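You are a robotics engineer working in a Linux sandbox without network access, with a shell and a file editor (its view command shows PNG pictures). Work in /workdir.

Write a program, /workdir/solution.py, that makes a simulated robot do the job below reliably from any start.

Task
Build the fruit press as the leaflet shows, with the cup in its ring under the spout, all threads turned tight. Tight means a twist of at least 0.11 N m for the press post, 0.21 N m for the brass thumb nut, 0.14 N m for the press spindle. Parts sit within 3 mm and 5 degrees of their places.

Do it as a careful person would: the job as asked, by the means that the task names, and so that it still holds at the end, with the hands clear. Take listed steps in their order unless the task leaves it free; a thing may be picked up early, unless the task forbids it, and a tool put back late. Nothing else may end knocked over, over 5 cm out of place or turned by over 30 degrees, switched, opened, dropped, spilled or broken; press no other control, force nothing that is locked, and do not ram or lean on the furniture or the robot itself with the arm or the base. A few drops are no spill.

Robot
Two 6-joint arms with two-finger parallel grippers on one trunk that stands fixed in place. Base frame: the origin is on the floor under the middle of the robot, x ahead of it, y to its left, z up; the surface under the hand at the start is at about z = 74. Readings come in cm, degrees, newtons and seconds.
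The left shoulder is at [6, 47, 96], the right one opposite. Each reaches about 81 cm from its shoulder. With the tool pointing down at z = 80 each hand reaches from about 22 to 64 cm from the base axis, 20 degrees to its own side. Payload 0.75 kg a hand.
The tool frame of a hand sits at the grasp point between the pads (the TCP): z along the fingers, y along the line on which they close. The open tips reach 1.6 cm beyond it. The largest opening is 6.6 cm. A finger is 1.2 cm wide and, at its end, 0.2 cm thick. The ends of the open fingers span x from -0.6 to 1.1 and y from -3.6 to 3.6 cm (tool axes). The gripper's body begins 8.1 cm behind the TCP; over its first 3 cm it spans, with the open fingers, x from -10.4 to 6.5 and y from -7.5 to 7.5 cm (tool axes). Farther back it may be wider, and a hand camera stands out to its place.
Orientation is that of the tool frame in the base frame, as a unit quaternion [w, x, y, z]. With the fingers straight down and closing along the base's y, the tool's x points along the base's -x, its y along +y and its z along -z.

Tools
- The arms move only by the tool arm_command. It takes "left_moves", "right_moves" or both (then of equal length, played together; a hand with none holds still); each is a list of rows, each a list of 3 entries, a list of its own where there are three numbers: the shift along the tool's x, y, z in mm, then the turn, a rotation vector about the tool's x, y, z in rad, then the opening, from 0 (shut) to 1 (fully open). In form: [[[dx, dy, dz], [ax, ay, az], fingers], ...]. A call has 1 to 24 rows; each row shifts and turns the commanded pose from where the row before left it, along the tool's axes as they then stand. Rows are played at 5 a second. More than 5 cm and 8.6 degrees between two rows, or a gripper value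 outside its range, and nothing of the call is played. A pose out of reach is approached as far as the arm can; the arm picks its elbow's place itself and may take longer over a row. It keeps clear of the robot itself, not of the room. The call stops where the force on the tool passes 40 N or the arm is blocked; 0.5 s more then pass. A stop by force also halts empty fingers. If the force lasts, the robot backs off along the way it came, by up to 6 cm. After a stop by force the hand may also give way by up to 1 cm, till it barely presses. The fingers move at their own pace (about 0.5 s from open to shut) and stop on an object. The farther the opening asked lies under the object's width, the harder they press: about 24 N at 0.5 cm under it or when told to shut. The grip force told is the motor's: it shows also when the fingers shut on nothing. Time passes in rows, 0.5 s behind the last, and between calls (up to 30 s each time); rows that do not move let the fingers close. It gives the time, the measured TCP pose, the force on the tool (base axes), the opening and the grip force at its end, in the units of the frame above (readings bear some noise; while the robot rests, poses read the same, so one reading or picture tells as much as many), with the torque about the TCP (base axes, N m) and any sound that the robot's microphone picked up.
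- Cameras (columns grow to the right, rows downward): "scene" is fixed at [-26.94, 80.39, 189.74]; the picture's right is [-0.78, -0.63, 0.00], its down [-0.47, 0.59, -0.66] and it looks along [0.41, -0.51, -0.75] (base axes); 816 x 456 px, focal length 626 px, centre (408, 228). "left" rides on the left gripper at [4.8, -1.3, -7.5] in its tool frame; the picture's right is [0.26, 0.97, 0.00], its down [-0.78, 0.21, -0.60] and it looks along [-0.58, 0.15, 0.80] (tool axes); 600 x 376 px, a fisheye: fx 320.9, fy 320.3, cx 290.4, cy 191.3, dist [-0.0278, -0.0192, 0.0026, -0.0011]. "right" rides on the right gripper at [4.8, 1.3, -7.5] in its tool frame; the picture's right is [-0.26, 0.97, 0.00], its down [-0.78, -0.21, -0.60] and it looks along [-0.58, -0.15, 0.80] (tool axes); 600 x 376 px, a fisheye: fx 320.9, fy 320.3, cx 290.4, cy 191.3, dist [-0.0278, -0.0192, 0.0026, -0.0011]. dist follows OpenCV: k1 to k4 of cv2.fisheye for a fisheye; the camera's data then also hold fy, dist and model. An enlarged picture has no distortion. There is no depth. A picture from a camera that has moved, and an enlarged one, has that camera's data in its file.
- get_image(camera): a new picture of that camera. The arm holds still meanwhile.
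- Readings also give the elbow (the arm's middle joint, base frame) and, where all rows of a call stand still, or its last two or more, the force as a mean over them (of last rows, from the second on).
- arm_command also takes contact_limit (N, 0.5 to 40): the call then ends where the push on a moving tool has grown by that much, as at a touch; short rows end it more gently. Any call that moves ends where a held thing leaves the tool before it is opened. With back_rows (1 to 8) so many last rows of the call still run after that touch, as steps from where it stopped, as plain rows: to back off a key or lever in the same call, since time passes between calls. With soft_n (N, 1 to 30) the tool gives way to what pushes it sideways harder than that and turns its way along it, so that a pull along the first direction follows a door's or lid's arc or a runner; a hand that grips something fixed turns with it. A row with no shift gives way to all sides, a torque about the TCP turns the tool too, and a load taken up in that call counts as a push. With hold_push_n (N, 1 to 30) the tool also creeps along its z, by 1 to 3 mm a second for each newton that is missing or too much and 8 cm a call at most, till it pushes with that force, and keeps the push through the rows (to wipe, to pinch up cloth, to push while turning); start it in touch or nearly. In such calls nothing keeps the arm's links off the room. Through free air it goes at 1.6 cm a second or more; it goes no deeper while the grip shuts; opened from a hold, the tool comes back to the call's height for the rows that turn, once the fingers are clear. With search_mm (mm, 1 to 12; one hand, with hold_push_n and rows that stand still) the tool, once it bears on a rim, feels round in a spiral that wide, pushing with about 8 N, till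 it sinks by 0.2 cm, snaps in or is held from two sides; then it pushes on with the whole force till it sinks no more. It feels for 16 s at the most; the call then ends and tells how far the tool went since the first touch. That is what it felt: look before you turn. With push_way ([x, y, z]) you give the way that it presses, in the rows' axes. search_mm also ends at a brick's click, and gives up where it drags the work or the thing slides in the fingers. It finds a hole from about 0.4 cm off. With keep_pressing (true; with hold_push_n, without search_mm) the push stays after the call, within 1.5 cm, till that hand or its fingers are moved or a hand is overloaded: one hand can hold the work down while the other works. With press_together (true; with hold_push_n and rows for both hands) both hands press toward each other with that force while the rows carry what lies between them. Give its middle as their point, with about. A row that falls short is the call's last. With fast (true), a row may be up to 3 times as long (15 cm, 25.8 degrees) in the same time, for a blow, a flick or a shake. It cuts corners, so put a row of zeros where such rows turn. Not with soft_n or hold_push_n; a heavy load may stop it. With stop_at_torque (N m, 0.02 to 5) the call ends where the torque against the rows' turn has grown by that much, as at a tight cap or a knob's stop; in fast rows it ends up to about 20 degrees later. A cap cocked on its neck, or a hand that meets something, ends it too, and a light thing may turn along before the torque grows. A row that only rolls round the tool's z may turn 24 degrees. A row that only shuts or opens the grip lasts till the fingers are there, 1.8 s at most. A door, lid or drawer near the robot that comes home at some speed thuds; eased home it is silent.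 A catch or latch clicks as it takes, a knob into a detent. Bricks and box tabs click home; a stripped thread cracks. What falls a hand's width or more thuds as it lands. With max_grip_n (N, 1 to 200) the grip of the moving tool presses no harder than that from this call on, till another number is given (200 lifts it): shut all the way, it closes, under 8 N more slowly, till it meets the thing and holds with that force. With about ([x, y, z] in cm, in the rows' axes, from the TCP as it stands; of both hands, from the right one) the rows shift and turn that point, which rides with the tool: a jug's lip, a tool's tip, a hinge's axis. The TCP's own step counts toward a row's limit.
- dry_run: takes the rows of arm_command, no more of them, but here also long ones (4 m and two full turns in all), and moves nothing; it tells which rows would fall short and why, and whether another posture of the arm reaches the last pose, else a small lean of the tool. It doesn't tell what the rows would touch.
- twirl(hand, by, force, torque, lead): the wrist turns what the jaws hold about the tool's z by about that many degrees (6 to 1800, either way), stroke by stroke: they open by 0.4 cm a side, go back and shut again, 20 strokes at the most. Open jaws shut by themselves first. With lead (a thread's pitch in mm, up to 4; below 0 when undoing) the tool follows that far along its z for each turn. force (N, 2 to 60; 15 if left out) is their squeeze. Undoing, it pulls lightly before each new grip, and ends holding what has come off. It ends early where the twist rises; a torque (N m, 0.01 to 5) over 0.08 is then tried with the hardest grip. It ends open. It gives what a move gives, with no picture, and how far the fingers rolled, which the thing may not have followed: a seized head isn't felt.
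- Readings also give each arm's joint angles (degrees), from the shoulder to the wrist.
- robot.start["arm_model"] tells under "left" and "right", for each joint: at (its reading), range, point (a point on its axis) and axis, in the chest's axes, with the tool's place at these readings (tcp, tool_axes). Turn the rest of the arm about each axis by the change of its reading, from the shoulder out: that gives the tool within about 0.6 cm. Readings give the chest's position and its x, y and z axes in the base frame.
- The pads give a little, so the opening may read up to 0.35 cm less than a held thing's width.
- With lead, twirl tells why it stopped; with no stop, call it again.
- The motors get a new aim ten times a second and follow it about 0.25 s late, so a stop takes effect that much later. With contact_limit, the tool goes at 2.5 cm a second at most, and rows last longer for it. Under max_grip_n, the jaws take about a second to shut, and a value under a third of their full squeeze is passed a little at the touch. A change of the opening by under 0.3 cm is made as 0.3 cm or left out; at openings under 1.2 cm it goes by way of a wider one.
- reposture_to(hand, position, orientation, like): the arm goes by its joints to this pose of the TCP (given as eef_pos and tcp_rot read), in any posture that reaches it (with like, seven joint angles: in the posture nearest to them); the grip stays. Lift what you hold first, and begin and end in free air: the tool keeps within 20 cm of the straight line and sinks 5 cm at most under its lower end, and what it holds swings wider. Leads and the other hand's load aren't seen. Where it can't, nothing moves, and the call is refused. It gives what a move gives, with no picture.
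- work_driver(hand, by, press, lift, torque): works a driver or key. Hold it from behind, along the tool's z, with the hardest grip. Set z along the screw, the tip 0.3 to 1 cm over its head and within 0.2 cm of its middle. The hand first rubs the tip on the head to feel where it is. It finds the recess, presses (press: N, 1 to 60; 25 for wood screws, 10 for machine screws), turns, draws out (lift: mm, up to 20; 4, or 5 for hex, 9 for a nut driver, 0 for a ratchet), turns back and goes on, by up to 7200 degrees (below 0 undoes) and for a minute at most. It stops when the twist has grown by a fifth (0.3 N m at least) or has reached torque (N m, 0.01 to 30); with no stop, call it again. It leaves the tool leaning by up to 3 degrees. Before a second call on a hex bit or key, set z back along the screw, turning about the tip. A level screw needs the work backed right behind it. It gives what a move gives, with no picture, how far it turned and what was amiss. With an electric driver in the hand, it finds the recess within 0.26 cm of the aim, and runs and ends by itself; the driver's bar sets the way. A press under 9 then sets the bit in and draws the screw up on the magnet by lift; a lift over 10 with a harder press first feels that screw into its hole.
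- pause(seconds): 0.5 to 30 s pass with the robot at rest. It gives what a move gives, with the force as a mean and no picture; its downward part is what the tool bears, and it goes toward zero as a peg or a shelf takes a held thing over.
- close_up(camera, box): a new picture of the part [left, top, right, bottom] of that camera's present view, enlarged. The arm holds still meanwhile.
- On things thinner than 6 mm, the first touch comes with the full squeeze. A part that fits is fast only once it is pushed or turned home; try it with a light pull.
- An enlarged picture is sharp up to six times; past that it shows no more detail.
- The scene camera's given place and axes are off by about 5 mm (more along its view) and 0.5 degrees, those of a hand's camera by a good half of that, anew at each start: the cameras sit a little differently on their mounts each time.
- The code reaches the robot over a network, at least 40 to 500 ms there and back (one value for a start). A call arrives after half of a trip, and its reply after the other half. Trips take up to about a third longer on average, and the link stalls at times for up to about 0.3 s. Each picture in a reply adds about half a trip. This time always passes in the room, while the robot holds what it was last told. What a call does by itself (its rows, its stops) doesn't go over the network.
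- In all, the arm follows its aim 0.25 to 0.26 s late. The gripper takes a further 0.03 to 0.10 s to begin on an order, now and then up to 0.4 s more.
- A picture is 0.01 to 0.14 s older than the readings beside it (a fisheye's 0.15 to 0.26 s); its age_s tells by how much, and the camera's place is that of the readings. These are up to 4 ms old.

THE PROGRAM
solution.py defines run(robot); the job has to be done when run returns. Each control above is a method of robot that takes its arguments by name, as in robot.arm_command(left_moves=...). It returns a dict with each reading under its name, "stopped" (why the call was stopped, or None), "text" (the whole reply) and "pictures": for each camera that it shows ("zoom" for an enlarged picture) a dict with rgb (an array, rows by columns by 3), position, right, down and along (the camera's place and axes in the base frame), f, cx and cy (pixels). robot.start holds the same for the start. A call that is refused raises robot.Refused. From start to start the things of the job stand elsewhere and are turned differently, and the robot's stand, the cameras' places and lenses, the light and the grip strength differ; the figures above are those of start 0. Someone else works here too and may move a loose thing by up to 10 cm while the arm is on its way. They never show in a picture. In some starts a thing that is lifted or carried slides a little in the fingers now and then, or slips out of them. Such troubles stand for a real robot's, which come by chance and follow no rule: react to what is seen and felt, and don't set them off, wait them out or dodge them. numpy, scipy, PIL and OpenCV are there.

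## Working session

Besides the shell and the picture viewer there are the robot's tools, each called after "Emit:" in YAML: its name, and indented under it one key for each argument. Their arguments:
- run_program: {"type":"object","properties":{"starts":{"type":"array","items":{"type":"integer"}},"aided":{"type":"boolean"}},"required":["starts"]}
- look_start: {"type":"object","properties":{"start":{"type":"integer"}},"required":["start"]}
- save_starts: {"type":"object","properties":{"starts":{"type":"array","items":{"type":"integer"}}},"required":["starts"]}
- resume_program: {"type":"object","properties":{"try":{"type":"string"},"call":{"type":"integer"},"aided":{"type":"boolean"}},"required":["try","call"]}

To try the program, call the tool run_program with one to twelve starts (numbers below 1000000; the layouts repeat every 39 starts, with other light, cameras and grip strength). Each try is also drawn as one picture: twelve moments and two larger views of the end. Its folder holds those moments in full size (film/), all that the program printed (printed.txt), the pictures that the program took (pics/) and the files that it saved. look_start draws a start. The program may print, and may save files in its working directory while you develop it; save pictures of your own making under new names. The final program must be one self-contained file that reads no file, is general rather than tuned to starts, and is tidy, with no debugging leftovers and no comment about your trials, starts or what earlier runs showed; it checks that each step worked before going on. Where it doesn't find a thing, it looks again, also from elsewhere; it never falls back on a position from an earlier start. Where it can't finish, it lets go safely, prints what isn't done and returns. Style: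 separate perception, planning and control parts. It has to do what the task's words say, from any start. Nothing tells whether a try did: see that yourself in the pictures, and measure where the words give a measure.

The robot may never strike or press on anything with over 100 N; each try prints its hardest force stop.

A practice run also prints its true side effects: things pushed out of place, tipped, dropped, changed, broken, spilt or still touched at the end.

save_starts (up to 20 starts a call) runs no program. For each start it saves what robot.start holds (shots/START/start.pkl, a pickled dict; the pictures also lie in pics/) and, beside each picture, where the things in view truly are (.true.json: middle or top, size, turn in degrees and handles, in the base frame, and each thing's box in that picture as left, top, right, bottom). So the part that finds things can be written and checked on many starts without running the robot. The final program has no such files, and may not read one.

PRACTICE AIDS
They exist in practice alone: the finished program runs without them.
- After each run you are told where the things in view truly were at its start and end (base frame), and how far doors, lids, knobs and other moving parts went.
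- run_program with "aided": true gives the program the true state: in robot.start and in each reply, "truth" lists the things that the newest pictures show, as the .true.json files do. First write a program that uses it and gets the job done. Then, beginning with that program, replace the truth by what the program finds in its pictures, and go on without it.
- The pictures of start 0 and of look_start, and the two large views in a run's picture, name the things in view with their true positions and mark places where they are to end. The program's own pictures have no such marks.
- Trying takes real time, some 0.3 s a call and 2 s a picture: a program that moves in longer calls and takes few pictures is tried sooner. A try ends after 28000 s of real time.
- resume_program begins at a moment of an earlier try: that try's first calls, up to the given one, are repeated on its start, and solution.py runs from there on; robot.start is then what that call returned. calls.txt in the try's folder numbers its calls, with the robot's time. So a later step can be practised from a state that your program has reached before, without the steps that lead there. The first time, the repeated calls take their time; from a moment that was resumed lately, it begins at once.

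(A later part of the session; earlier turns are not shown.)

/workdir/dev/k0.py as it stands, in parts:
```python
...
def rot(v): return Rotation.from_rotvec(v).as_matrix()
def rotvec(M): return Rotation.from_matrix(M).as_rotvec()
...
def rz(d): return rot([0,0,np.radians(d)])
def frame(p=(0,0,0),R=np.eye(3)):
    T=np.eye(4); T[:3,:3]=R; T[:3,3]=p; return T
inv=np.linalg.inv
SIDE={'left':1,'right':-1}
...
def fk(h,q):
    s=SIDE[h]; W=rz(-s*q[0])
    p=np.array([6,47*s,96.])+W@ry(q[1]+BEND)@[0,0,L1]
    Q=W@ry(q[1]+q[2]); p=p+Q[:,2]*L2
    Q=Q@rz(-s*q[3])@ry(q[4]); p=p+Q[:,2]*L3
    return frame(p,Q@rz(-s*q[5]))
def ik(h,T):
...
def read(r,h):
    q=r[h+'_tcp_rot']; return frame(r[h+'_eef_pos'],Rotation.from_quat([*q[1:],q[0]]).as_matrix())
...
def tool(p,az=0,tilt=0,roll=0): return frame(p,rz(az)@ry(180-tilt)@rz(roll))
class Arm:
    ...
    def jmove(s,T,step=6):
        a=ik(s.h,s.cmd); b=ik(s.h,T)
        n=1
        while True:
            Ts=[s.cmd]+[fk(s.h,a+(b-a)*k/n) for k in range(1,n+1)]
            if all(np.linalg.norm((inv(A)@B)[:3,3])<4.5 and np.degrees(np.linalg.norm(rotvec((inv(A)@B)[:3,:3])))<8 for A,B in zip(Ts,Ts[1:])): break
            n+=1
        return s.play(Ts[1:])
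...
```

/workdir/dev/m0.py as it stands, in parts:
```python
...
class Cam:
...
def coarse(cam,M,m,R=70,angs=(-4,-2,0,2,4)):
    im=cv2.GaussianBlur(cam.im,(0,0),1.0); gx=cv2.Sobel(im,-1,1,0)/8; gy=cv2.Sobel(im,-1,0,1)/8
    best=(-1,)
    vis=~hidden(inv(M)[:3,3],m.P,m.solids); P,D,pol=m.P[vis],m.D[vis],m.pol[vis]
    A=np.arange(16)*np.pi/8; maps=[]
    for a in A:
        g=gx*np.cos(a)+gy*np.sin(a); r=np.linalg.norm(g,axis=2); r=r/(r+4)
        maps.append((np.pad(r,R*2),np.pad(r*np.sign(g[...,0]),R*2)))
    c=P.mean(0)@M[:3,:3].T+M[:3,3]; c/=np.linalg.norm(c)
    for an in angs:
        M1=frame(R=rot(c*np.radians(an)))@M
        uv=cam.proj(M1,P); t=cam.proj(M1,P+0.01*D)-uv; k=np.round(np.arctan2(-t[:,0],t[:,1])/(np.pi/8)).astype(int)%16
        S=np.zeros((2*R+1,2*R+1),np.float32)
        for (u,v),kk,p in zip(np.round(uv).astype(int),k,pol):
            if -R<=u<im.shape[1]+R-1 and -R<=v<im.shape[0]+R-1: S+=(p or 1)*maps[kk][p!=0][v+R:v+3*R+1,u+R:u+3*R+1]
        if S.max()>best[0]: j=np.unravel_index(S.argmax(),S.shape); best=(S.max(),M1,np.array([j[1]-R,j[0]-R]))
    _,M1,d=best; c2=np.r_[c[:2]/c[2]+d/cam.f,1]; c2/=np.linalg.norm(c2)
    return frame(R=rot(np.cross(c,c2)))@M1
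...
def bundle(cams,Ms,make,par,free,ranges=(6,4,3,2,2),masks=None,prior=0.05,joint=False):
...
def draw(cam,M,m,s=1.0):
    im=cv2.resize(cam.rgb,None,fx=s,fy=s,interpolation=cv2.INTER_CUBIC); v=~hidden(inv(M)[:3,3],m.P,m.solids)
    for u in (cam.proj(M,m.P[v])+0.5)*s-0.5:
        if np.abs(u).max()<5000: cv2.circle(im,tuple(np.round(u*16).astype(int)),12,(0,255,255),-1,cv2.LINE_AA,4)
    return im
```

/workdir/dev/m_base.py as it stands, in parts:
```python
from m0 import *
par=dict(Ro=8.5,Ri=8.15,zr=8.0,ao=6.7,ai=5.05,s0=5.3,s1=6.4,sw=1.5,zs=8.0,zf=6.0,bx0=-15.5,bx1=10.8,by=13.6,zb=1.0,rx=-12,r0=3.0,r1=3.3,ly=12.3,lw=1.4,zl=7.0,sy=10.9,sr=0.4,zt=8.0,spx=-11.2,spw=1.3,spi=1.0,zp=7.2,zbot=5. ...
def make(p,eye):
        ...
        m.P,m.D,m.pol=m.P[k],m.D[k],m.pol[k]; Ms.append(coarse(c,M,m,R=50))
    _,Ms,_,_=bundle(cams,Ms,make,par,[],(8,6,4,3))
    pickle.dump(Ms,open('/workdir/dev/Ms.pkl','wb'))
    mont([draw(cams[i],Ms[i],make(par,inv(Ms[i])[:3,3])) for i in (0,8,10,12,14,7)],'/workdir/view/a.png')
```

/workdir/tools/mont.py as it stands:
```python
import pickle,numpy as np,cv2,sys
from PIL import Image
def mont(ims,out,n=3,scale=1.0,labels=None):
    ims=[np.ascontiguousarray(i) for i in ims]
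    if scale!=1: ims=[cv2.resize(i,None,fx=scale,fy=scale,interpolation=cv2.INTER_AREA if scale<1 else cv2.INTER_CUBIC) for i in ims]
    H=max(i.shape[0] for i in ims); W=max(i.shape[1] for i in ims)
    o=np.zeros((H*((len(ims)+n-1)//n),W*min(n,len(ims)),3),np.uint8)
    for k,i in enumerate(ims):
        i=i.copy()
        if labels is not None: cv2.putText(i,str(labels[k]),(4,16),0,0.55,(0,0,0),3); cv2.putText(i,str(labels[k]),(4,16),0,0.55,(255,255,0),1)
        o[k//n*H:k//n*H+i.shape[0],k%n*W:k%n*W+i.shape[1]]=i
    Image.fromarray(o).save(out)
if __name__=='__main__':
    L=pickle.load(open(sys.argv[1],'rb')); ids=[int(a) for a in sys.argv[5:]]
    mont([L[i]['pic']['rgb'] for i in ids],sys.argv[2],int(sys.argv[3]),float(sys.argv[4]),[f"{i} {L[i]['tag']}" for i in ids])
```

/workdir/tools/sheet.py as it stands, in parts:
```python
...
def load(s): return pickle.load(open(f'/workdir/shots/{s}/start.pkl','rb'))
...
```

View /workdir/view/a.png

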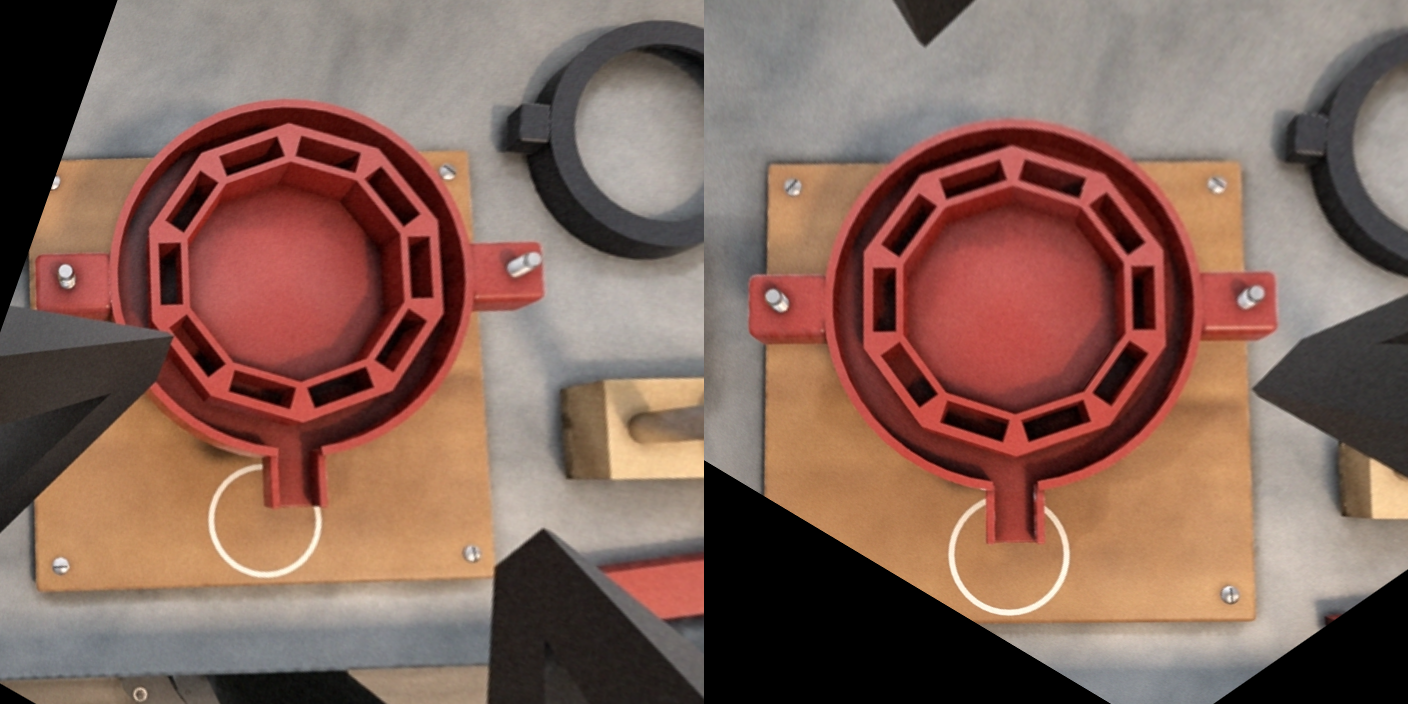

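```bash
cd /workdir/dev; sed -i 's/maps\[kk\]\[p!=0\]/maps[kk][int(p!=0)]/' m0.py; python3 - <<'E'
import re
s=open('m_base.py').read()
s=s.replace("""    pickle.dump(Ms""","""    free=[k for k in par if k not in ('sy','zb')]
    par,Ms,st,sd=bundle(cams,Ms,make,par,free,(12,10,8,6,4,3,2,2))
    print({k:round(float(v),3) for k,v in par.items()}); print([ (len(r),round(float(np.median(abs(r))),2)) for t,r in st])
    pickle.dump(Ms""")
open('m_base.py','w').write(s)
E
time python3 m_base.py
```

```text
{'Ro': 8.458, 'Ri': 8.458, 'zr': 6.939, 'ao': 6.922, 'ai': 5.096, 's0': 5.434, 's1': 6.484, 'sw': 1.493, 'zs': 7.455, 'zf': 5.612, 'bx0': -15.971, 'bx1': 10.352, 'by': 13.568, 'zb': 1.0, 'rx': -12.346, 'r0': 3.025, 'r1': 3.348, 'ly': 12.463, 'lw': 1.449, 'zl': 6.721, 'sy': 10.9, 'sr': 0.395, 'zt': 8.03, 'spx': -11.42, 'spw': 0.973, 'spi': 0.973, 'zp': 6.598, 'zbot': 3.944, 'scx0': -14.465, 'scx1': 9.2, 'scy': 12.087, 'scr': 0.285, 'zlb': 5.121, 'spz': 4.576}
[(632, 0.11), (558, 0.11), (623, 0.11), (606, 0.11), (594, 0.12), (646, 0.09), (611, 0.11), (441, 0.69), (626, 0.09), (614, 0.09), (555, 0.11), (518, 0.46), (610, 0.15), (416, 0.94), (324, 0.71), (538, 0.12), (642, 0.1)]
real	0m48.074s
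user	1m16.980s
sys	0m0.703s
```

```bash
cd /workdir/dev; export OMP_NUM_THREADS=1 OPENBLAS_NUM_THREADS=1; python3 - <<'E'
s=open('m_base.py').read()
a=s.index('par=dict('); b=s.index('\n',a)
s=s[:a]+"par={'Ro': 8.8, 'Ri': 8.458, 'zr': 6.939, 'ao': 6.922, 'ai': 5.096, 's0': 5.434, 's1': 6.484, 'sw': 1.493, 'zs': 7.455, 'zf': 5.612, 'bx0': -15.971, 'bx1': 10.352, 'by': 13.568, 'zb': 1.0, 'rx': -12.346, 'r0': 3.025, 'r1': 3.348, 'ly': 12.463, 'lw': 1.449, 'zl': 6.721, 'sy': 10.9, 'sr': 0.395, 'zt': 8.03, 'spx': -11.42, 'spw': 1.3, 'spi': 0.973, 'zp': 6.598, 'zbot': 4.9, 'scx0': -14.465, 'scx1': 9.2, 'scy': 12.087, 'scr': 0.5, 'zlb': 5.121, 'spz': 5.3}"+s[b:]
s=s.replace("(12,10,8,6,4,3,2,2)","(4,3,3,2,2)").replace("(8,6,4,3)","(6,4,3)").replace("angs","angs")
open('m_base.py','w').write(s)
E
time python3 m_base.py
```

```text
{'Ro': 8.833, 'Ri': 8.415, 'zr': 7.002, 'ao': 6.883, 'ai': 5.065, 's0': 5.404, 's1': 6.441, 'sw': 1.481, 'zs': 7.571, 'zf': 5.758, 'bx0': -15.923, 'bx1': 10.411, 'by': 13.553, 'zb': 1.0, 'rx': -12.294, 'r0': 3.024, 'r1': 3.346, 'ly': 12.429, 'lw': 1.43, 'zl': 6.733, 'sy': 10.9, 'sr': 0.378, 'zt': 8.064, 'spx': -11.315, 'spw': 1.327, 'spi': 0.975, 'zp': 6.635, 'zbot': 5.007, 'scx0': -14.375, 'scx1': 9.43, 'scy': 12.115, 'scr': 0.497, 'zlb': 5.19, 'spz': 5.125}
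[(629, 0.17), (410, 0.65), (614, 0.18), (326, 0.98), (378, 0.84), (647, 0.1), (454, 0.48), (422, 0.63), (624, 0.21), (468, 0.7), (439, 0.36), (380, 0.88), (378, 0.66), (447, 0.6), (469, 0.46), (351, 0.85), (492, 0.67)]
real	0m32.656s
user	0m32.039s
sys	0m0.592s
```

```bash
cd /workdir/dev; cat > t1.py <<'E'
from m_base import *
L=pickle.load(open('/workdir/runs/006_start34/log.pkl','rb'))[:17]
cams=[Cam(l['pic']) for l in L]; B=frame([39.6,16.2,74]); ims=[]
for i in (1,3,7,11):
    c=cams[i]
    M=inv(c.T)@B; m=make(par,inv(M)[:3,3]); k=np.isin(m.tag,['Ro','Ri','ao','ai','slot1','slot3','spo','lugs','luge'])
    m.P,m.D,m.pol=m.P[k],m.D[k],m.pol[k]; M1=coarse(c,M,m,R=50); ims+=[draw(c,M,m),draw(c,M1,m)]
mont(ims,'/workdir/view/a.png',4,0.75)
E
python3 t1.py
```

```text
(no output)
```

View /workdir/view/a.png

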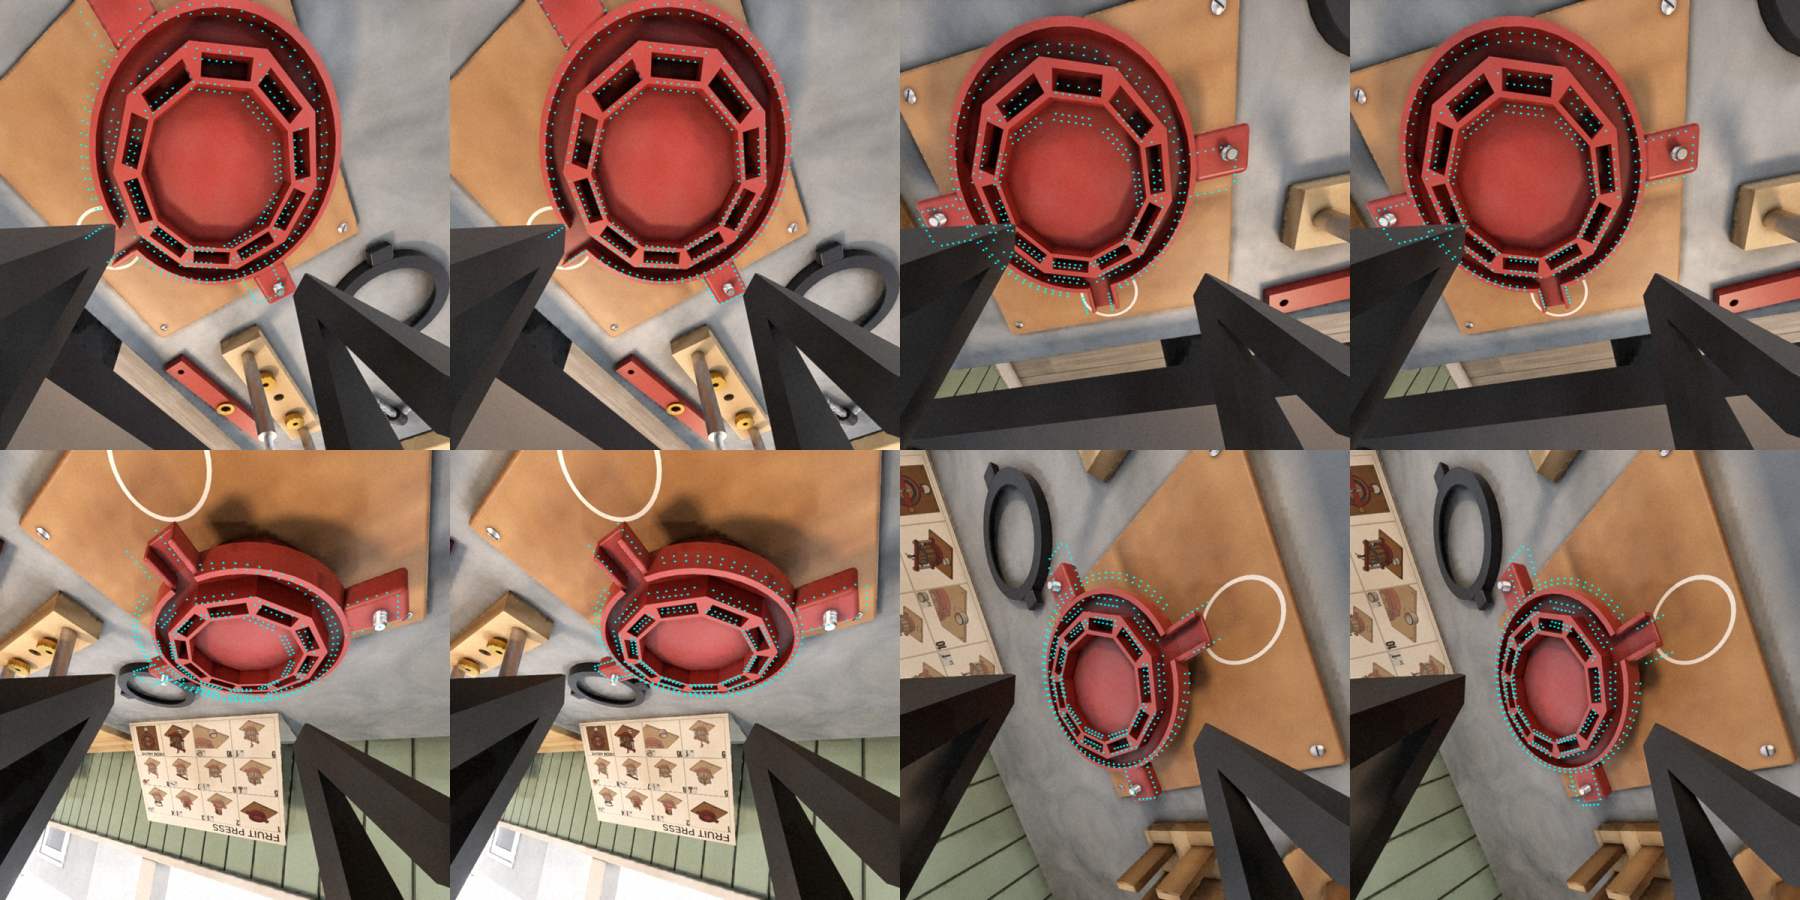

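```bash
cd /workdir/dev; export OMP_NUM_THREADS=1 OPENBLAS_NUM_THREADS=1; python3 - <<'E'
s=open('m0.py').read()
s=s.replace("""    for an in angs:
        M1=frame(R=rot(c*np.radians(an)))@M
""","""    dist=np.linalg.norm(P.mean(0)@M[:3,:3].T+M[:3,3])
    for an,sc in [(a,b) for a in angs for b in (-.09,-.06,-.03,0,.03,.06,.09)]:
        M1=frame(c*dist*sc,rot(c*np.radians(an)))@M
""").replace("im=cv2.GaussianBlur(cam.im,(0,0),1.0)","im=cv2.GaussianBlur(cam.im,(0,0),1.8)")
open('m0.py','w').write(s)
s=open('m_base.py').read()
s=s.replace("(6,4,3))","(10,8,8,6,4,3))").replace("pickle.dump(Ms,","pickle.dump((par,Ms,[np.median(abs(r)) for t,r in st]),")
open('m_base.py','w').write(s)
E
time python3 m_base.py
```

```text
{'Ro': 8.877, 'Ri': 8.457, 'zr': 6.843, 'ao': 6.921, 'ai': 5.096, 's0': 5.433, 's1': 6.483, 'sw': 1.493, 'zs': 7.359, 'zf': 5.521, 'bx0': -15.993, 'bx1': 10.313, 'by': 13.517, 'zb': 1.0, 'rx': -12.32, 'r0': 3.014, 'r1': 3.335, 'ly': 12.456, 'lw': 1.433, 'zl': 6.626, 'sy': 10.9, 'sr': 0.384, 'zt': 7.975, 'spx': -11.347, 'spw': 1.346, 'spi': 0.97, 'zp': 6.513, 'zbot': 4.825, 'scx0': -14.574, 'scx1': 9.155, 'scy': 12.107, 'scr': 0.42, 'zlb': 5.01, 'spz': 5.202}
[(629, 0.11), (550, 0.12), (628, 0.11), (598, 0.11), (590, 0.12), (648, 0.1), (615, 0.13), (615, 0.13), (627, 0.1), (617, 0.09), (559, 0.11), (648, 0.12), (622, 0.15), (442, 0.66), (569, 0.13), (526, 0.13), (637, 0.09)]
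real	0m34.058s
user	0m33.426s
sys	0m0.620s
```

```bash
cd /workdir/dev; cat > t2.py <<'E'
from m0 import *
np.set_printoptions(suppress=True,linewidth=200,precision=2)
L=pickle.load(open('/workdir/runs/006_start34/log.pkl','rb'))[:17]
par,Ms,med=pickle.load(open('Ms.pkl','rb'))
ids=[i for i in range(17) if med[i]<0.3]
mount=np.mean([inv(l['T'])@Cam(l['pic']).T for l in L],0); U,_,V=np.linalg.svd(mount[:3,:3]); mount[:3,:3]=U@V; print(np.array2string(mount,precision=4))
def true(x,i):
    M=Ms[i].copy(); M[:3,3]*=x[4]
    return frame(x[:3],rz(x[3]))@inv(M)@inv(mount)
def res(x): return np.concatenate([(true(x,i)[:3,3]-L[i]['T'][:3,3]) for i in ids])
r=least_squares(res,[39.6,16.2,74,0,1]); print(r.x)
x=r.x.copy(); x[3]=0
for i in ids:
    T=true(x,i); Tr=L[i]['T']; D=inv(Tr)@T
    q=ik('left',T)
    print(i,'q',L[i]['q'],'dp',T[:3,3]-Tr[:3,3],'dRw',np.degrees(rotvec(T[:3,:3]@Tr[:3,:3].T)),'dRt',np.degrees(rotvec(D[:3,:3])),'dq',q-L[i]['q'])
# joint offsets + mount error
def res2(x,show=False):
    o=[]
    for i in ids:
        T=true(x[:5],i); P=fk('left',ik('left',L[i]['T'])+x[5:11])@frame(x[11:14],rot(np.radians(x[14:17])))
        D=inv(P)@T; o+=[*D[:3,3],*(np.degrees(rotvec(D[:3,:3]))*0.3)]
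    if show: print(np.array(o).reshape(-1,6)/[1,1,1,.3,.3,.3])
    return np.r_[o,x[5:]*0.02]
r=least_squares(res2,np.r_[x,np.zeros(12)]); print(r.x); res2(r.x,True)
E
python3 t2.py
```

```text
[[ 0.2554 -0.7759 -0.5768  4.8265]
 [ 0.9668  0.2048  0.1525 -1.2781]
 [-0.0002 -0.5966  0.8025 -7.4405]
 [ 0.      0.      0.      1.    ]]
[41.24 15.55 74.15 -1.65  1.01]
0 q [46.1 17.7 86.7 -0.1 75.6  0. ] dp [ 0.35 -0.21 -0.2 ] dRw [-0.07 -3.35 -0.98] dRt [-2.37 -2.37  0.99] dq [ 0.9  -0.84  1.66 -2.45 -3.27  0.58]
1 q [ 43.7  21.5  80.6  -0.3  77.5 -92.2] dp [-0.03 -0.23 -0.24] dRw [ 0.13 -3.2  -0.97] dRt [-2.14  2.38  0.98] dq [ 1.29 -1.19  2.48 -2.36 -3.41  0.94]
2 q [48.6 21.6 80.8 -0.2 77.4 92.6] dp [ 0.28  0.12 -0.2 ] dRw [-0.07 -3.47 -0.92] dRt [ 2.47 -2.44  0.92] dq [ 0.72 -1.36  2.63 -2.65 -3.58  0.58]
3 q [  45.4   25.1   75.    -0.3   79.6 -160.4] dp [-0.16 -0.01 -0.25] dRw [ 0.27 -3.32 -0.87] dRt [1.68 2.88 0.87] dq [ 1.24 -1.75  3.33 -2.71 -3.69  1.07]
4 q [ 46.8  25.   75.1  -0.3  79.4 160.5] dp [-0.06  0.14 -0.27] dRw [ 0.23 -3.55 -0.83] dRt [3.34 1.21 0.84] dq [ 1.1  -1.73  3.41 -2.79 -3.8   0.93]
5 q [46.2 16.8 74.6 -0.3 89.5  0.3] dp [ 0.39 -0.21 -0.09] dRw [-0.05 -3.41 -0.43] dRt [-2.42 -2.41  0.39] dq [ 0.96 -1.01  1.67 -2.46 -3.18  0.69]
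6 q [ 45.9  -3.7 117.1  -0.4  46.2  -0.1] dp [ 0.21 -0.27  0.21] dRw [-0.43 -3.02 -1.51] dRt [-1.24 -2.41  2.05] dq [ 0.82 -0.77  1.14 -2.29 -2.84  0.36]
7 q [ 45.9 -20.2 145.1  -0.7  14.8   0.5] dp [-0.22 -0.39  0.63] dRw [-0.67 -2.71 -2.17] dRt [ 0.27 -2.38  2.6 ] dq [ 0.86 -1.21  0.87 -1.19 -2.15 -0.81]
8 q [  44.1  -17.4  137.     3.6   20.1 -165.2] dp [-0.47 -0.11  0.2 ] dRw [-0.31 -2.9  -1.61] dRt [-0.39  2.23  2.44] dq [ 1.34 -1.43  1.98 -3.28 -2.77  1.7 ]
9 q [ 47.5 -17.4 137.2  -3.7  19.8 164.2] dp [-0.45 -0.05  0.23] dRw [-0.66 -2.83 -1.86] dRt [0.86 2.3  2.43] dq [ 1.06 -1.44  1.96 -2.99 -2.8   1.11]
10 q [  40.5  -18.8  141.1   11.3   17.7 -105.5] dp [-0.41 -0.26  0.38] dRw [-0.06 -3.04 -1.48] dRt [-2.16  0.7   2.51] dq [ 1.64 -1.29  1.3  -4.01 -2.38  2.59]
11 q [ 51.4 -18.6 140.7 -12.6  18.2 106. ] dp [-0.35 -0.18  0.42] dRw [-1.08 -2.67 -2.31] dRt [2.65 0.59 2.5 ] dq [ 0.6  -1.4   1.65 -1.86 -2.74 -0.27]
12 q [ 76.9  12.5 102.6 -37.9  69.9 106. ] dp [-0.19 -0.64  0.33] dRw [-1.64 -1.96 -2.98] dRt [ 3.41 -1.49  1.25] dq [ 1.02 -1.01  1.55 -2.53 -2.52  0.82]
14 q [45.9 20.7 92.  -0.1 66.9 -0.3] dp [ 0.31 -0.23 -0.28] dRw [-0.19 -3.22 -1.39] dRt [-2.17 -2.38  1.41] dq [ 0.85 -0.64  1.68 -2.42 -3.46  0.67]
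15 q [ 43.8  22.5  89.   -0.3  68.3 -62.2] dp [ 0.05 -0.29 -0.32] dRw [ 0.01 -3.19 -1.34] dRt [-3.07  0.88  1.35] dq [ 1.21 -0.81  1.97 -2.38 -3.48  0.85]
16 q [ 45.9  49.3  32.1  -0.4 118.7  -0.3] dp [ 0.23 -0.28 -0.57] dRw [ 0.05 -3.58 -0.03] dRt [-2.46 -2.45 -0.89] dq [ 0.95 -2.29  4.98 -2.5  -5.    0.79]
[42.21 15.68 74.18  0.97  0.99 -0.   -0.01  0.36 -2.54 -2.66  0.33 -0.4   0.06  0.59  0.09 -0.07 -0.33]
[[ 0.    0.01 -0.02 -0.05  0.04 -0.03]
 [ 0.02 -0.01  0.    0.02 -0.06  0.04]
 [-0.   -0.02 -0.02 -0.08 -0.06 -0.01]
 [ 0.    0.03  0.    0.08 -0.09  0.03]
 [ 0.01  0.02  0.03  0.16 -0.12  0.  ]
 [ 0.01 -0.   -0.02 -0.01  0.02 -0.03]
 [ 0.    0.02  0.01  0.08 -0.01 -0.01]
 [-0.02 -0.03 -0.01  0.09  0.02  0.05]
 [ 0.   -0.01  0.02 -0.07  0.05 -0.03]
 [-0.03 -0.02 -0.    0.    0.1  -0.06]
 [-0.03  0.01 -0.01 -0.2   0.03  0.02]
 [ 0.01  0.   -0.01  0.13 -0.   -0.02]
 [ 0.01  0.    0.03 -0.19  0.08 -0.01]
 [-0.    0.01 -0.01  0.01  0.02  0.03]
 [ 0.02 -0.01  0.   -0.01  0.01  0.03]
 [-0.01 -0.01  0.    0.02 -0.04  0.  ]]
```

```bash
cd /workdir
cat > dev/e3.py <<'E'
def run(robot):
    A={h:Arm(robot,h) for h in SIDE}; rng=np.random.default_rng(0); log=[]
    def both(Ts,n):
        rows={h+'_moves':A[h].rows(Ts[h]) for h in A}
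        r=robot.arm_command(**rows)
        for h in A: A[h].r=r; A[h].cmd=Ts[h][-1]
        log.append({h:dict(qc=ik(h,A[h].cmd),q=A[h].q,T=A[h].T,F=r[h+'_wrist_force'],M=r[h+'_ft_torque'],n=n,t=r['t']) for h in A})
    for P,az,tilt in [([40,30,100],-25,0),([58,22,98],-25,30),([62,28,97],-50,45)]:
        for h in A: A[h].jmove(tool([P[0],P[1]*SIDE[h],P[2]],az*SIDE[h],tilt))
        q={h:ik(h,A[h].cmd) for h in A}
        step=np.array([0.08,0.12,0.5,0.3,0.3,0.3])
        for k,sg in enumerate([0]+[1]*6+[-1]*10+[1]*8+[0]*2+[-3]*3+[3]*3+[-6,6,-6,6,0,0]):
            for h in A: q[h]=q[h]+sg*step*[1,-1,1,1,-1,1]
            both({h:[fk(h,q[h])] for h in A},1)
    pickle.dump(log,open('log.pkl','wb'))
E
cat dev/k0.py dev/e3.py > solution.py
```

```text
(no output)
```

Emit:
run_program:
  starts: [11,22]
  aided: true

```text
start 11: the program ran to its end; ended at 130 s after 123 calls; force stops 0; side effects: none; picture: runs/007_start11/film.png
truly, at the start (base frame, cm): oak stave middle [55.1, 42.2, 79.7], turned -88.0 degrees; oak stave middle [55.3, 38.0, 79.7], turned -88.0 degrees; oak stave middle [55.4, 33.8, 79.7], turned -88.0 degrees; oak stave middle [55.5, 29.6, 79.7], turned -88.0 degrees; oak stave middle [55.7, 25.4, 79.7], turned -88.0 degrees; oak stave middle [60.7, 42.4, 79.7], turned -88.0 degrees; oak stave middle [60.9, 38.2, 79.7], turned -88.0 degrees; oak stave middle [61.0, 34.0, 79.7], turned -88.0 degrees; oak stave middle [61.1, 29.8, 79.7], turned -88.0 degrees; oak stave middle [61.3, 25.6, 79.7], turned -88.0 degrees; basket hoop middle [68.6, -26.3, 74.8], turned 105.0 degrees; pressing ram middle [43.6, 39.4, 79.6], turned -154.0 degrees; press yoke middle [38.9, -31.8, 75.0], turned -96.0 degrees; enamel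 juice cup middle [71.3, 30.1, 75.7], turned 21.0 degrees; press post middle [49.7, -13.9, 83.7], turned -96.0 degrees; brass thumb nut middle [49.2, -18.8, 77.5], turned -96.0 degrees
truly, at the end (base frame, cm): oak stave middle [55.1, 42.2, 79.7], turned -88.0 degrees; oak stave middle [55.3, 38.0, 79.7], turned -88.0 degrees; oak stave middle [55.4, 33.8, 79.7], turned -88.0 degrees; oak stave middle [55.5, 29.6, 79.7], turned -88.0 degrees; oak stave middle [55.7, 25.4, 79.7], turned -88.0 degrees; oak stave middle [60.7, 42.4, 79.7], turned -88.0 degrees; oak stave middle [60.9, 38.2, 79.7], turned -88.0 degrees; oak stave middle [61.0, 34.0, 79.7], turned -88.0 degrees; oak stave middle [61.1, 29.8, 79.7], turned -88.0 degrees; oak stave middle [61.3, 25.6, 79.7], turned -88.0 degrees; basket hoop middle [68.6, -26.3, 74.8], turned 105.0 degrees; pressing ram middle [43.6, 39.4, 79.6], turned -154.0 degrees; press yoke middle [38.9, -31.8, 75.0], turned -96.0 degrees; enamel juice cup middle [71.3, 30.1, 75.7], turned 21.0 degrees; press post middle [49.7, -13.9, 83.7], turned -96.0 degrees; brass thumb nut middle [49.2, -18.8, 77.5], turned -96.0 degrees

start 22: the program ran to its end; ended at 114 s after 123 calls; force stops 1, the hardest at 94 N; side effects: pressed on summer wall with the arm or base; picture: runs/007_start22/film.png
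truly, at the start (base frame, cm): oak stave middle [63.8, 33.8, 79.7], turned -113.0 degrees; oak stave middle [62.2, 29.9, 79.7], turned -113.0 degrees; oak stave middle [60.6, 26.1, 79.7], turned -113.0 degrees; oak stave middle [59.0, 22.2, 79.7], turned -113.0 degrees; oak stave middle [57.4, 18.3, 79.7], turned -113.0 degrees; oak stave middle [69.0, 31.7, 79.7], turned -113.0 degrees; oak stave middle [67.4, 27.8, 79.7], turned -113.0 degrees; oak stave middle [65.8, 23.9, 79.7], turned -113.0 degrees; oak stave middle [64.2, 20.0, 79.7], turned -113.0 degrees; oak stave middle [62.6, 16.2, 79.7], turned -113.0 degrees; basket hoop middle [66.7, -32.7, 74.8], turned 22.0 degrees; pressing ram middle [44.4, 17.0, 79.6], turned -34.0 degrees; press yoke middle [42.6, -38.2, 75.0], turned -90.0 degrees; enamel juice cup middle [47.8, 33.7, 75.7], turned 170.0 degrees; press post middle [49.3, -28.5, 83.7], turned -86.0 degrees; brass thumb nut middle [49.7, -33.3, 77.5], turned -86.0 degrees
truly, at the end (base frame, cm): oak stave middle [63.8, 33.8, 79.7], turned -113.0 degrees; oak stave middle [62.2, 29.9, 79.7], turned -113.0 degrees; oak stave middle [60.6, 26.1, 79.7], turned -113.0 degrees; oak stave middle [59.0, 22.2, 79.7], turned -113.0 degrees; oak stave middle [57.4, 18.3, 79.7], turned -113.0 degrees; oak stave middle [69.0, 31.7, 79.7], turned -113.0 degrees; oak stave middle [67.4, 27.8, 79.7], turned -113.0 degrees; oak stave middle [65.8, 23.9, 79.7], turned -113.0 degrees; oak stave middle [64.2, 20.0, 79.7], turned -113.0 degrees; oak stave middle [62.6, 16.2, 79.7], turned -113.0 degrees; basket hoop middle [66.7, -32.7, 74.8], turned 22.0 degrees; pressing ram middle [44.4, 17.0, 79.6], turned -34.0 degrees; press yoke middle [42.6, -38.2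, 75.0], turned -90.0 degrees; enamel juice cup middle [47.8, 33.7, 75.7], turned 170.0 degrees; press post middle [49.3, -28.5, 83.7], turned -86.0 degrees; brass thumb nut middle [49.7, -33.3, 77.5], turned -86.0 degrees
STOP stopped in row 5 (left hand): the force on the tool passed its limit at 94 N (the readings are from after the stop); the commanded pose is now the measured one
STOP stopped in row 5 (left hand): the arm was blocked (upper arm on something outside); the commanded pose is now the measured one
STOP stopped in row 3 (left hand): the arm was blocked (upper arm on something outside); the commanded pose is now the measured one
```

```bash
cd /workdir; head -12 runs/007_start22/calls.txt; python3 - <<'E'
import pickle,numpy as np
for s in range(39):
    d=pickle.load(open(f'shots/{s}/start.pkl','rb')); print(s,d['left_eef_pos'],d['left_joint angles'],d['right_joint angles'])
E
ls runs/007_start22/film; python3 -c "
from PIL import Image
im=Image.open('runs/007_start22/film.png'); print(im.size); im.crop((0,0,1280,600)).save('view/a.png')"
```

```text
1 1.5 s arm_command
2 3.0 s arm_command
3 3.8 s arm_command
4 4.7 s arm_command
5 5.6 s arm_command
6 6.5 s arm_command
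7 7.4 s arm_command
8 8.4 s arm_command
9 9.3 s arm_command
10 10.2 s arm_command
11 11.0 s arm_command
12 11.8 s arm_command
0 [39.2, 35.17, 107.28] [19.7, -0.7, 0.0, 88.5, -0.1, 93.2, 19.6] [62.8, 33.2, 0.0, 40.2, 0.2, 107.6, 62.5]
1 [33.69, 24.74, 110.24] [38.8, 0.3, 0.0, 81.6, 0.1, 99.0, 38.7] [54.7, 28.9, 0.0, 63.2, 0.1, 88.9, 54.3]
2 [37.96, 23.43, 105.7] [36.4, 8.0, 0.0, 80.6, 0.1, 92.4, 36.2] [62.0, 27.1, 0.0, 50.0, 0.0, 103.8, 61.7]
3 [30.14, 18.48, 108.91] [49.7, 3.7, 0.0, 80.0, 0.1, 97.3, 49.5] [60.8, 18.5, 0.0, 62.3, 0.2, 100.0, 60.4]
4 [37.56, 18.1, 98.41] [42.5, 15.1, 0.0, 84.6, 0.0, 81.3, 42.3] [51.8, 16.0, 0.0, 83.2, 0.0, 81.7, 51.4]
5 [29.95, 18.92, 110.93] [49.6, 3.3, 0.0, 76.5, -0.1, 101.1, 49.4] [53.8, 24.9, 0.0, 62.6, 0.0, 93.4, 53.5]
6 [25.24, 65.78, 116.7] [-44.4, -13.1, 0.0, 83.4, 0.1, 110.7, -44.4] [51.7, 15.2, 0.0, 74.6, 0.1, 91.1, 51.4]
7 [26.6, 11.29, 106.91] [60.0, 11.1, 0.0, 74.0, 0.0, 95.8, 59.8] [60.9, 18.2, 0.0, 67.0, 0.3, 95.6, 60.5]
8 [24.06, 90.02, 102.37] [-67.2, 22.1, 0.0, 66.5, -0.2, 91.8, -67.4] [61.7, 24.0, 0.0, 60.0, 0.0, 96.9, 61.6]
9 [32.92, 12.82, 105.13] [51.8, 15.8, 0.0, 70.7, 0.0, 94.4, 51.6] [51.7, 14.7, 0.0, 72.9, 0.0, 93.4, 51.4]
10 [45.22, 36.06, 103.68] [15.6, 9.9, 0.0, 81.8, 0.0, 89.3, 15.4] [63.8, 38.0, 0.0, 37.4, 0.0, 105.6, 63.6]
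11 [34.87, 23.13, 108.95] [39.6, 3.8, 0.0, 79.7, -0.1, 97.3, 39.4] [54.0, 26.0, 0.0, 63.1, 0.0, 91.9, 53.7]
12 [20.64, 69.18, 103.36] [-56.4, -16.6, 0.0, 112.6, -0.2, 85.2, -56.4] [62.8, 31.1, 0.0, 46.9, 0.0, 103.0, 62.4]
13 [35.04, 22.77, 106.19] [39.9, 4.1, 0.0, 84.6, 0.0, 92.1, 39.6] [60.9, 19.0, 0.0, 62.0, 0.1, 99.9, 60.5]
14 [23.3, 67.04, 97.98] [-49.2, -14.8, 0.0, 121.4, 0.0, 74.5, -49.9] [-36.3, 3.7, 0.0, 102.5, -0.1, 75.5, -36.2]
15 [30.06, 18.61, 109.74] [49.7, 3.5, 0.0, 78.5, 0.1, 98.8, 49.5] [63.1, 35.1, 0.0, 37.7, 0.1, 108.3, 62.8]
16 [21.7, 68.39, 103.07] [-53.7, -16.5, 0.0, 113.1, 0.0, 84.7, -53.6] [53.2, 22.4, 0.0, 73.5, 0.2, 85.0, 52.8]
17 [36.58, 27.26, 109.99] [32.8, 2.0, 0.0, 80.0, 0.0, 98.9, 32.6] [55.7, 35.4, 0.0, 45.3, 0.1, 100.3, 55.5]
18 [34.89, 22.94, 102.74] [39.8, 4.1, 0.0, 91.3, 0.0, 85.5, 39.5] [52.7, 20.4, 0.0, 76.6, 0.1, 83.9, 52.4]
19 [33.74, 84.58, 104.84] [-53.5, 22.6, 0.0, 61.0, -0.2, 96.8, -53.3] [50.6, 9.7, 0.0, 70.2, 0.0, 101.0, 50.3]
20 [45.32, 34.61, 100.65] [17.5, 11.4, 0.0, 85.5, -0.1, 84.0, 17.4] [52.7, 19.6, 0.0, 69.7, 0.0, 91.6, 52.5]
21 [31.22, 16.63, 109.12] [50.3, 8.0, 0.0, 73.9, 0.1, 99.0, 50.1] [60.7, 16.7, 0.0, 67.9, -0.1, 96.1, 60.5]
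22 [31.41, 85.69, 100.33] [-56.8, 22.0, 0.0, 70.4, 0.1, 88.9, -56.5] [50.5, 8.1, 0.0, 80.4, -0.1, 92.2, 50.3]
23 [36.23, 20.69, 105.14] [41.0, 8.7, 0.0, 80.7, 0.1, 91.7, 40.8] [60.9, 18.0, 0.0, 65.7, 0.0, 97.2, 60.6]
24 [39.7, 34.24, 101.61] [20.7, 1.3, 0.0, 96.9, 0.1, 82.7, 20.6] [55.2, 31.9, 0.0, 52.4, 0.0, 96.8, 54.8]
25 [33.99, 24.39, 110.35] [39.0, 1.2, 0.0, 80.2, -0.1, 99.4, 38.8] [56.0, 35.2, 0.0, 52.6, 0.0, 93.2, 55.7]
26 [45.58, 33.03, 102.67] [19.4, 12.6, 0.0, 80.0, 0.1, 88.5, 19.2] [54.3, 27.4, 0.0, 65.6, 0.0, 88.0, 54.0]
27 [32.87, 12.69, 98.39] [51.9, 16.6, 0.0, 82.4, 0.0, 82.0, 51.6] [53.3, 23.0, 0.0, 62.5, 0.0, 95.5, 53.0]
28 [30.87, 17.27, 107.52] [50.0, 6.1, 0.0, 79.5, 0.2, 95.2, 49.7] [52.1, 16.3, 0.0, 76.9, -0.1, 87.7, 51.9]
29 [37.98, 31.68, 108.69] [25.6, -0.2, 0.0, 85.1, 0.0, 95.9, 25.4] [54.2, 27.0, 0.0, 66.3, 0.1, 87.7, 53.9]
30 [34.77, 31.2, 110.89] [28.8, -4.7, 0.0, 86.2, -0.1, 99.4, 28.7] [54.7, 29.1, 0.0, 62.8, 0.0, 89.0, 54.4]
31 [37.57, 34.95, 111.39] [20.9, -2.8, 0.0, 83.0, 0.0, 100.6, 20.7] [55.5, 33.6, 0.0, 48.4, 0.0, 98.9, 55.1]
32 [27.89, 7.55, 106.98] [61.0, 19.9, 0.0, 61.0, 0.0, 100.1, 60.7] [39.8, 3.5, 0.0, 87.3, -0.1, 90.1, 39.6]
33 [38.13, 40.26, 107.1] [11.9, -5.4, 0.0, 94.1, -0.1, 92.1, 11.8] [64.0, 39.5, 0.0, 35.1, 0.1, 106.4, 63.8]
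34 [34.24, 33.28, 100.8] [25.9, -7.0, 0.0, 108.1, 0.0, 79.8, 25.7] [57.3, 42.8, 0.0, 39.0, 0.0, 99.2, 57.1]
35 [34.57, 29.55, 103.43] [31.4, -3.9, 0.0, 99.5, -0.1, 85.3, 31.2] [62.4, 28.6, 0.0, 52.6, 0.1, 99.9, 62.2]
36 [33.74, 24.72, 111.04] [38.8, 0.7, 0.0, 79.6, 0.0, 100.6, 38.6] [55.2, 31.8, 0.0, 58.3, 0.0, 90.9, 55.0]
37 [32.8, 25.92, 110.25] [38.2, -2.5, 0.0, 84.9, 0.1, 98.4, 37.8] [56.3, 39.5, 0.0, 37.2, 0.0, 104.4, 56.0]
38 [41.41, 41.49, 103.8] [8.9, 0.5, 0.0, 93.7, -0.1, 86.7, 8.8] [56.5, 39.3, 0.0, 41.0, 0.0, 100.7, 56.2]
00_0s.png
01_11s.png
02_22s.png
03_32s.png
04_43s.png
05_53s.png
06_64s.png
07_75s.png
08_86s.png
09_96s.png
10_107s.png
11_114s.png
(1280, 1000)
```

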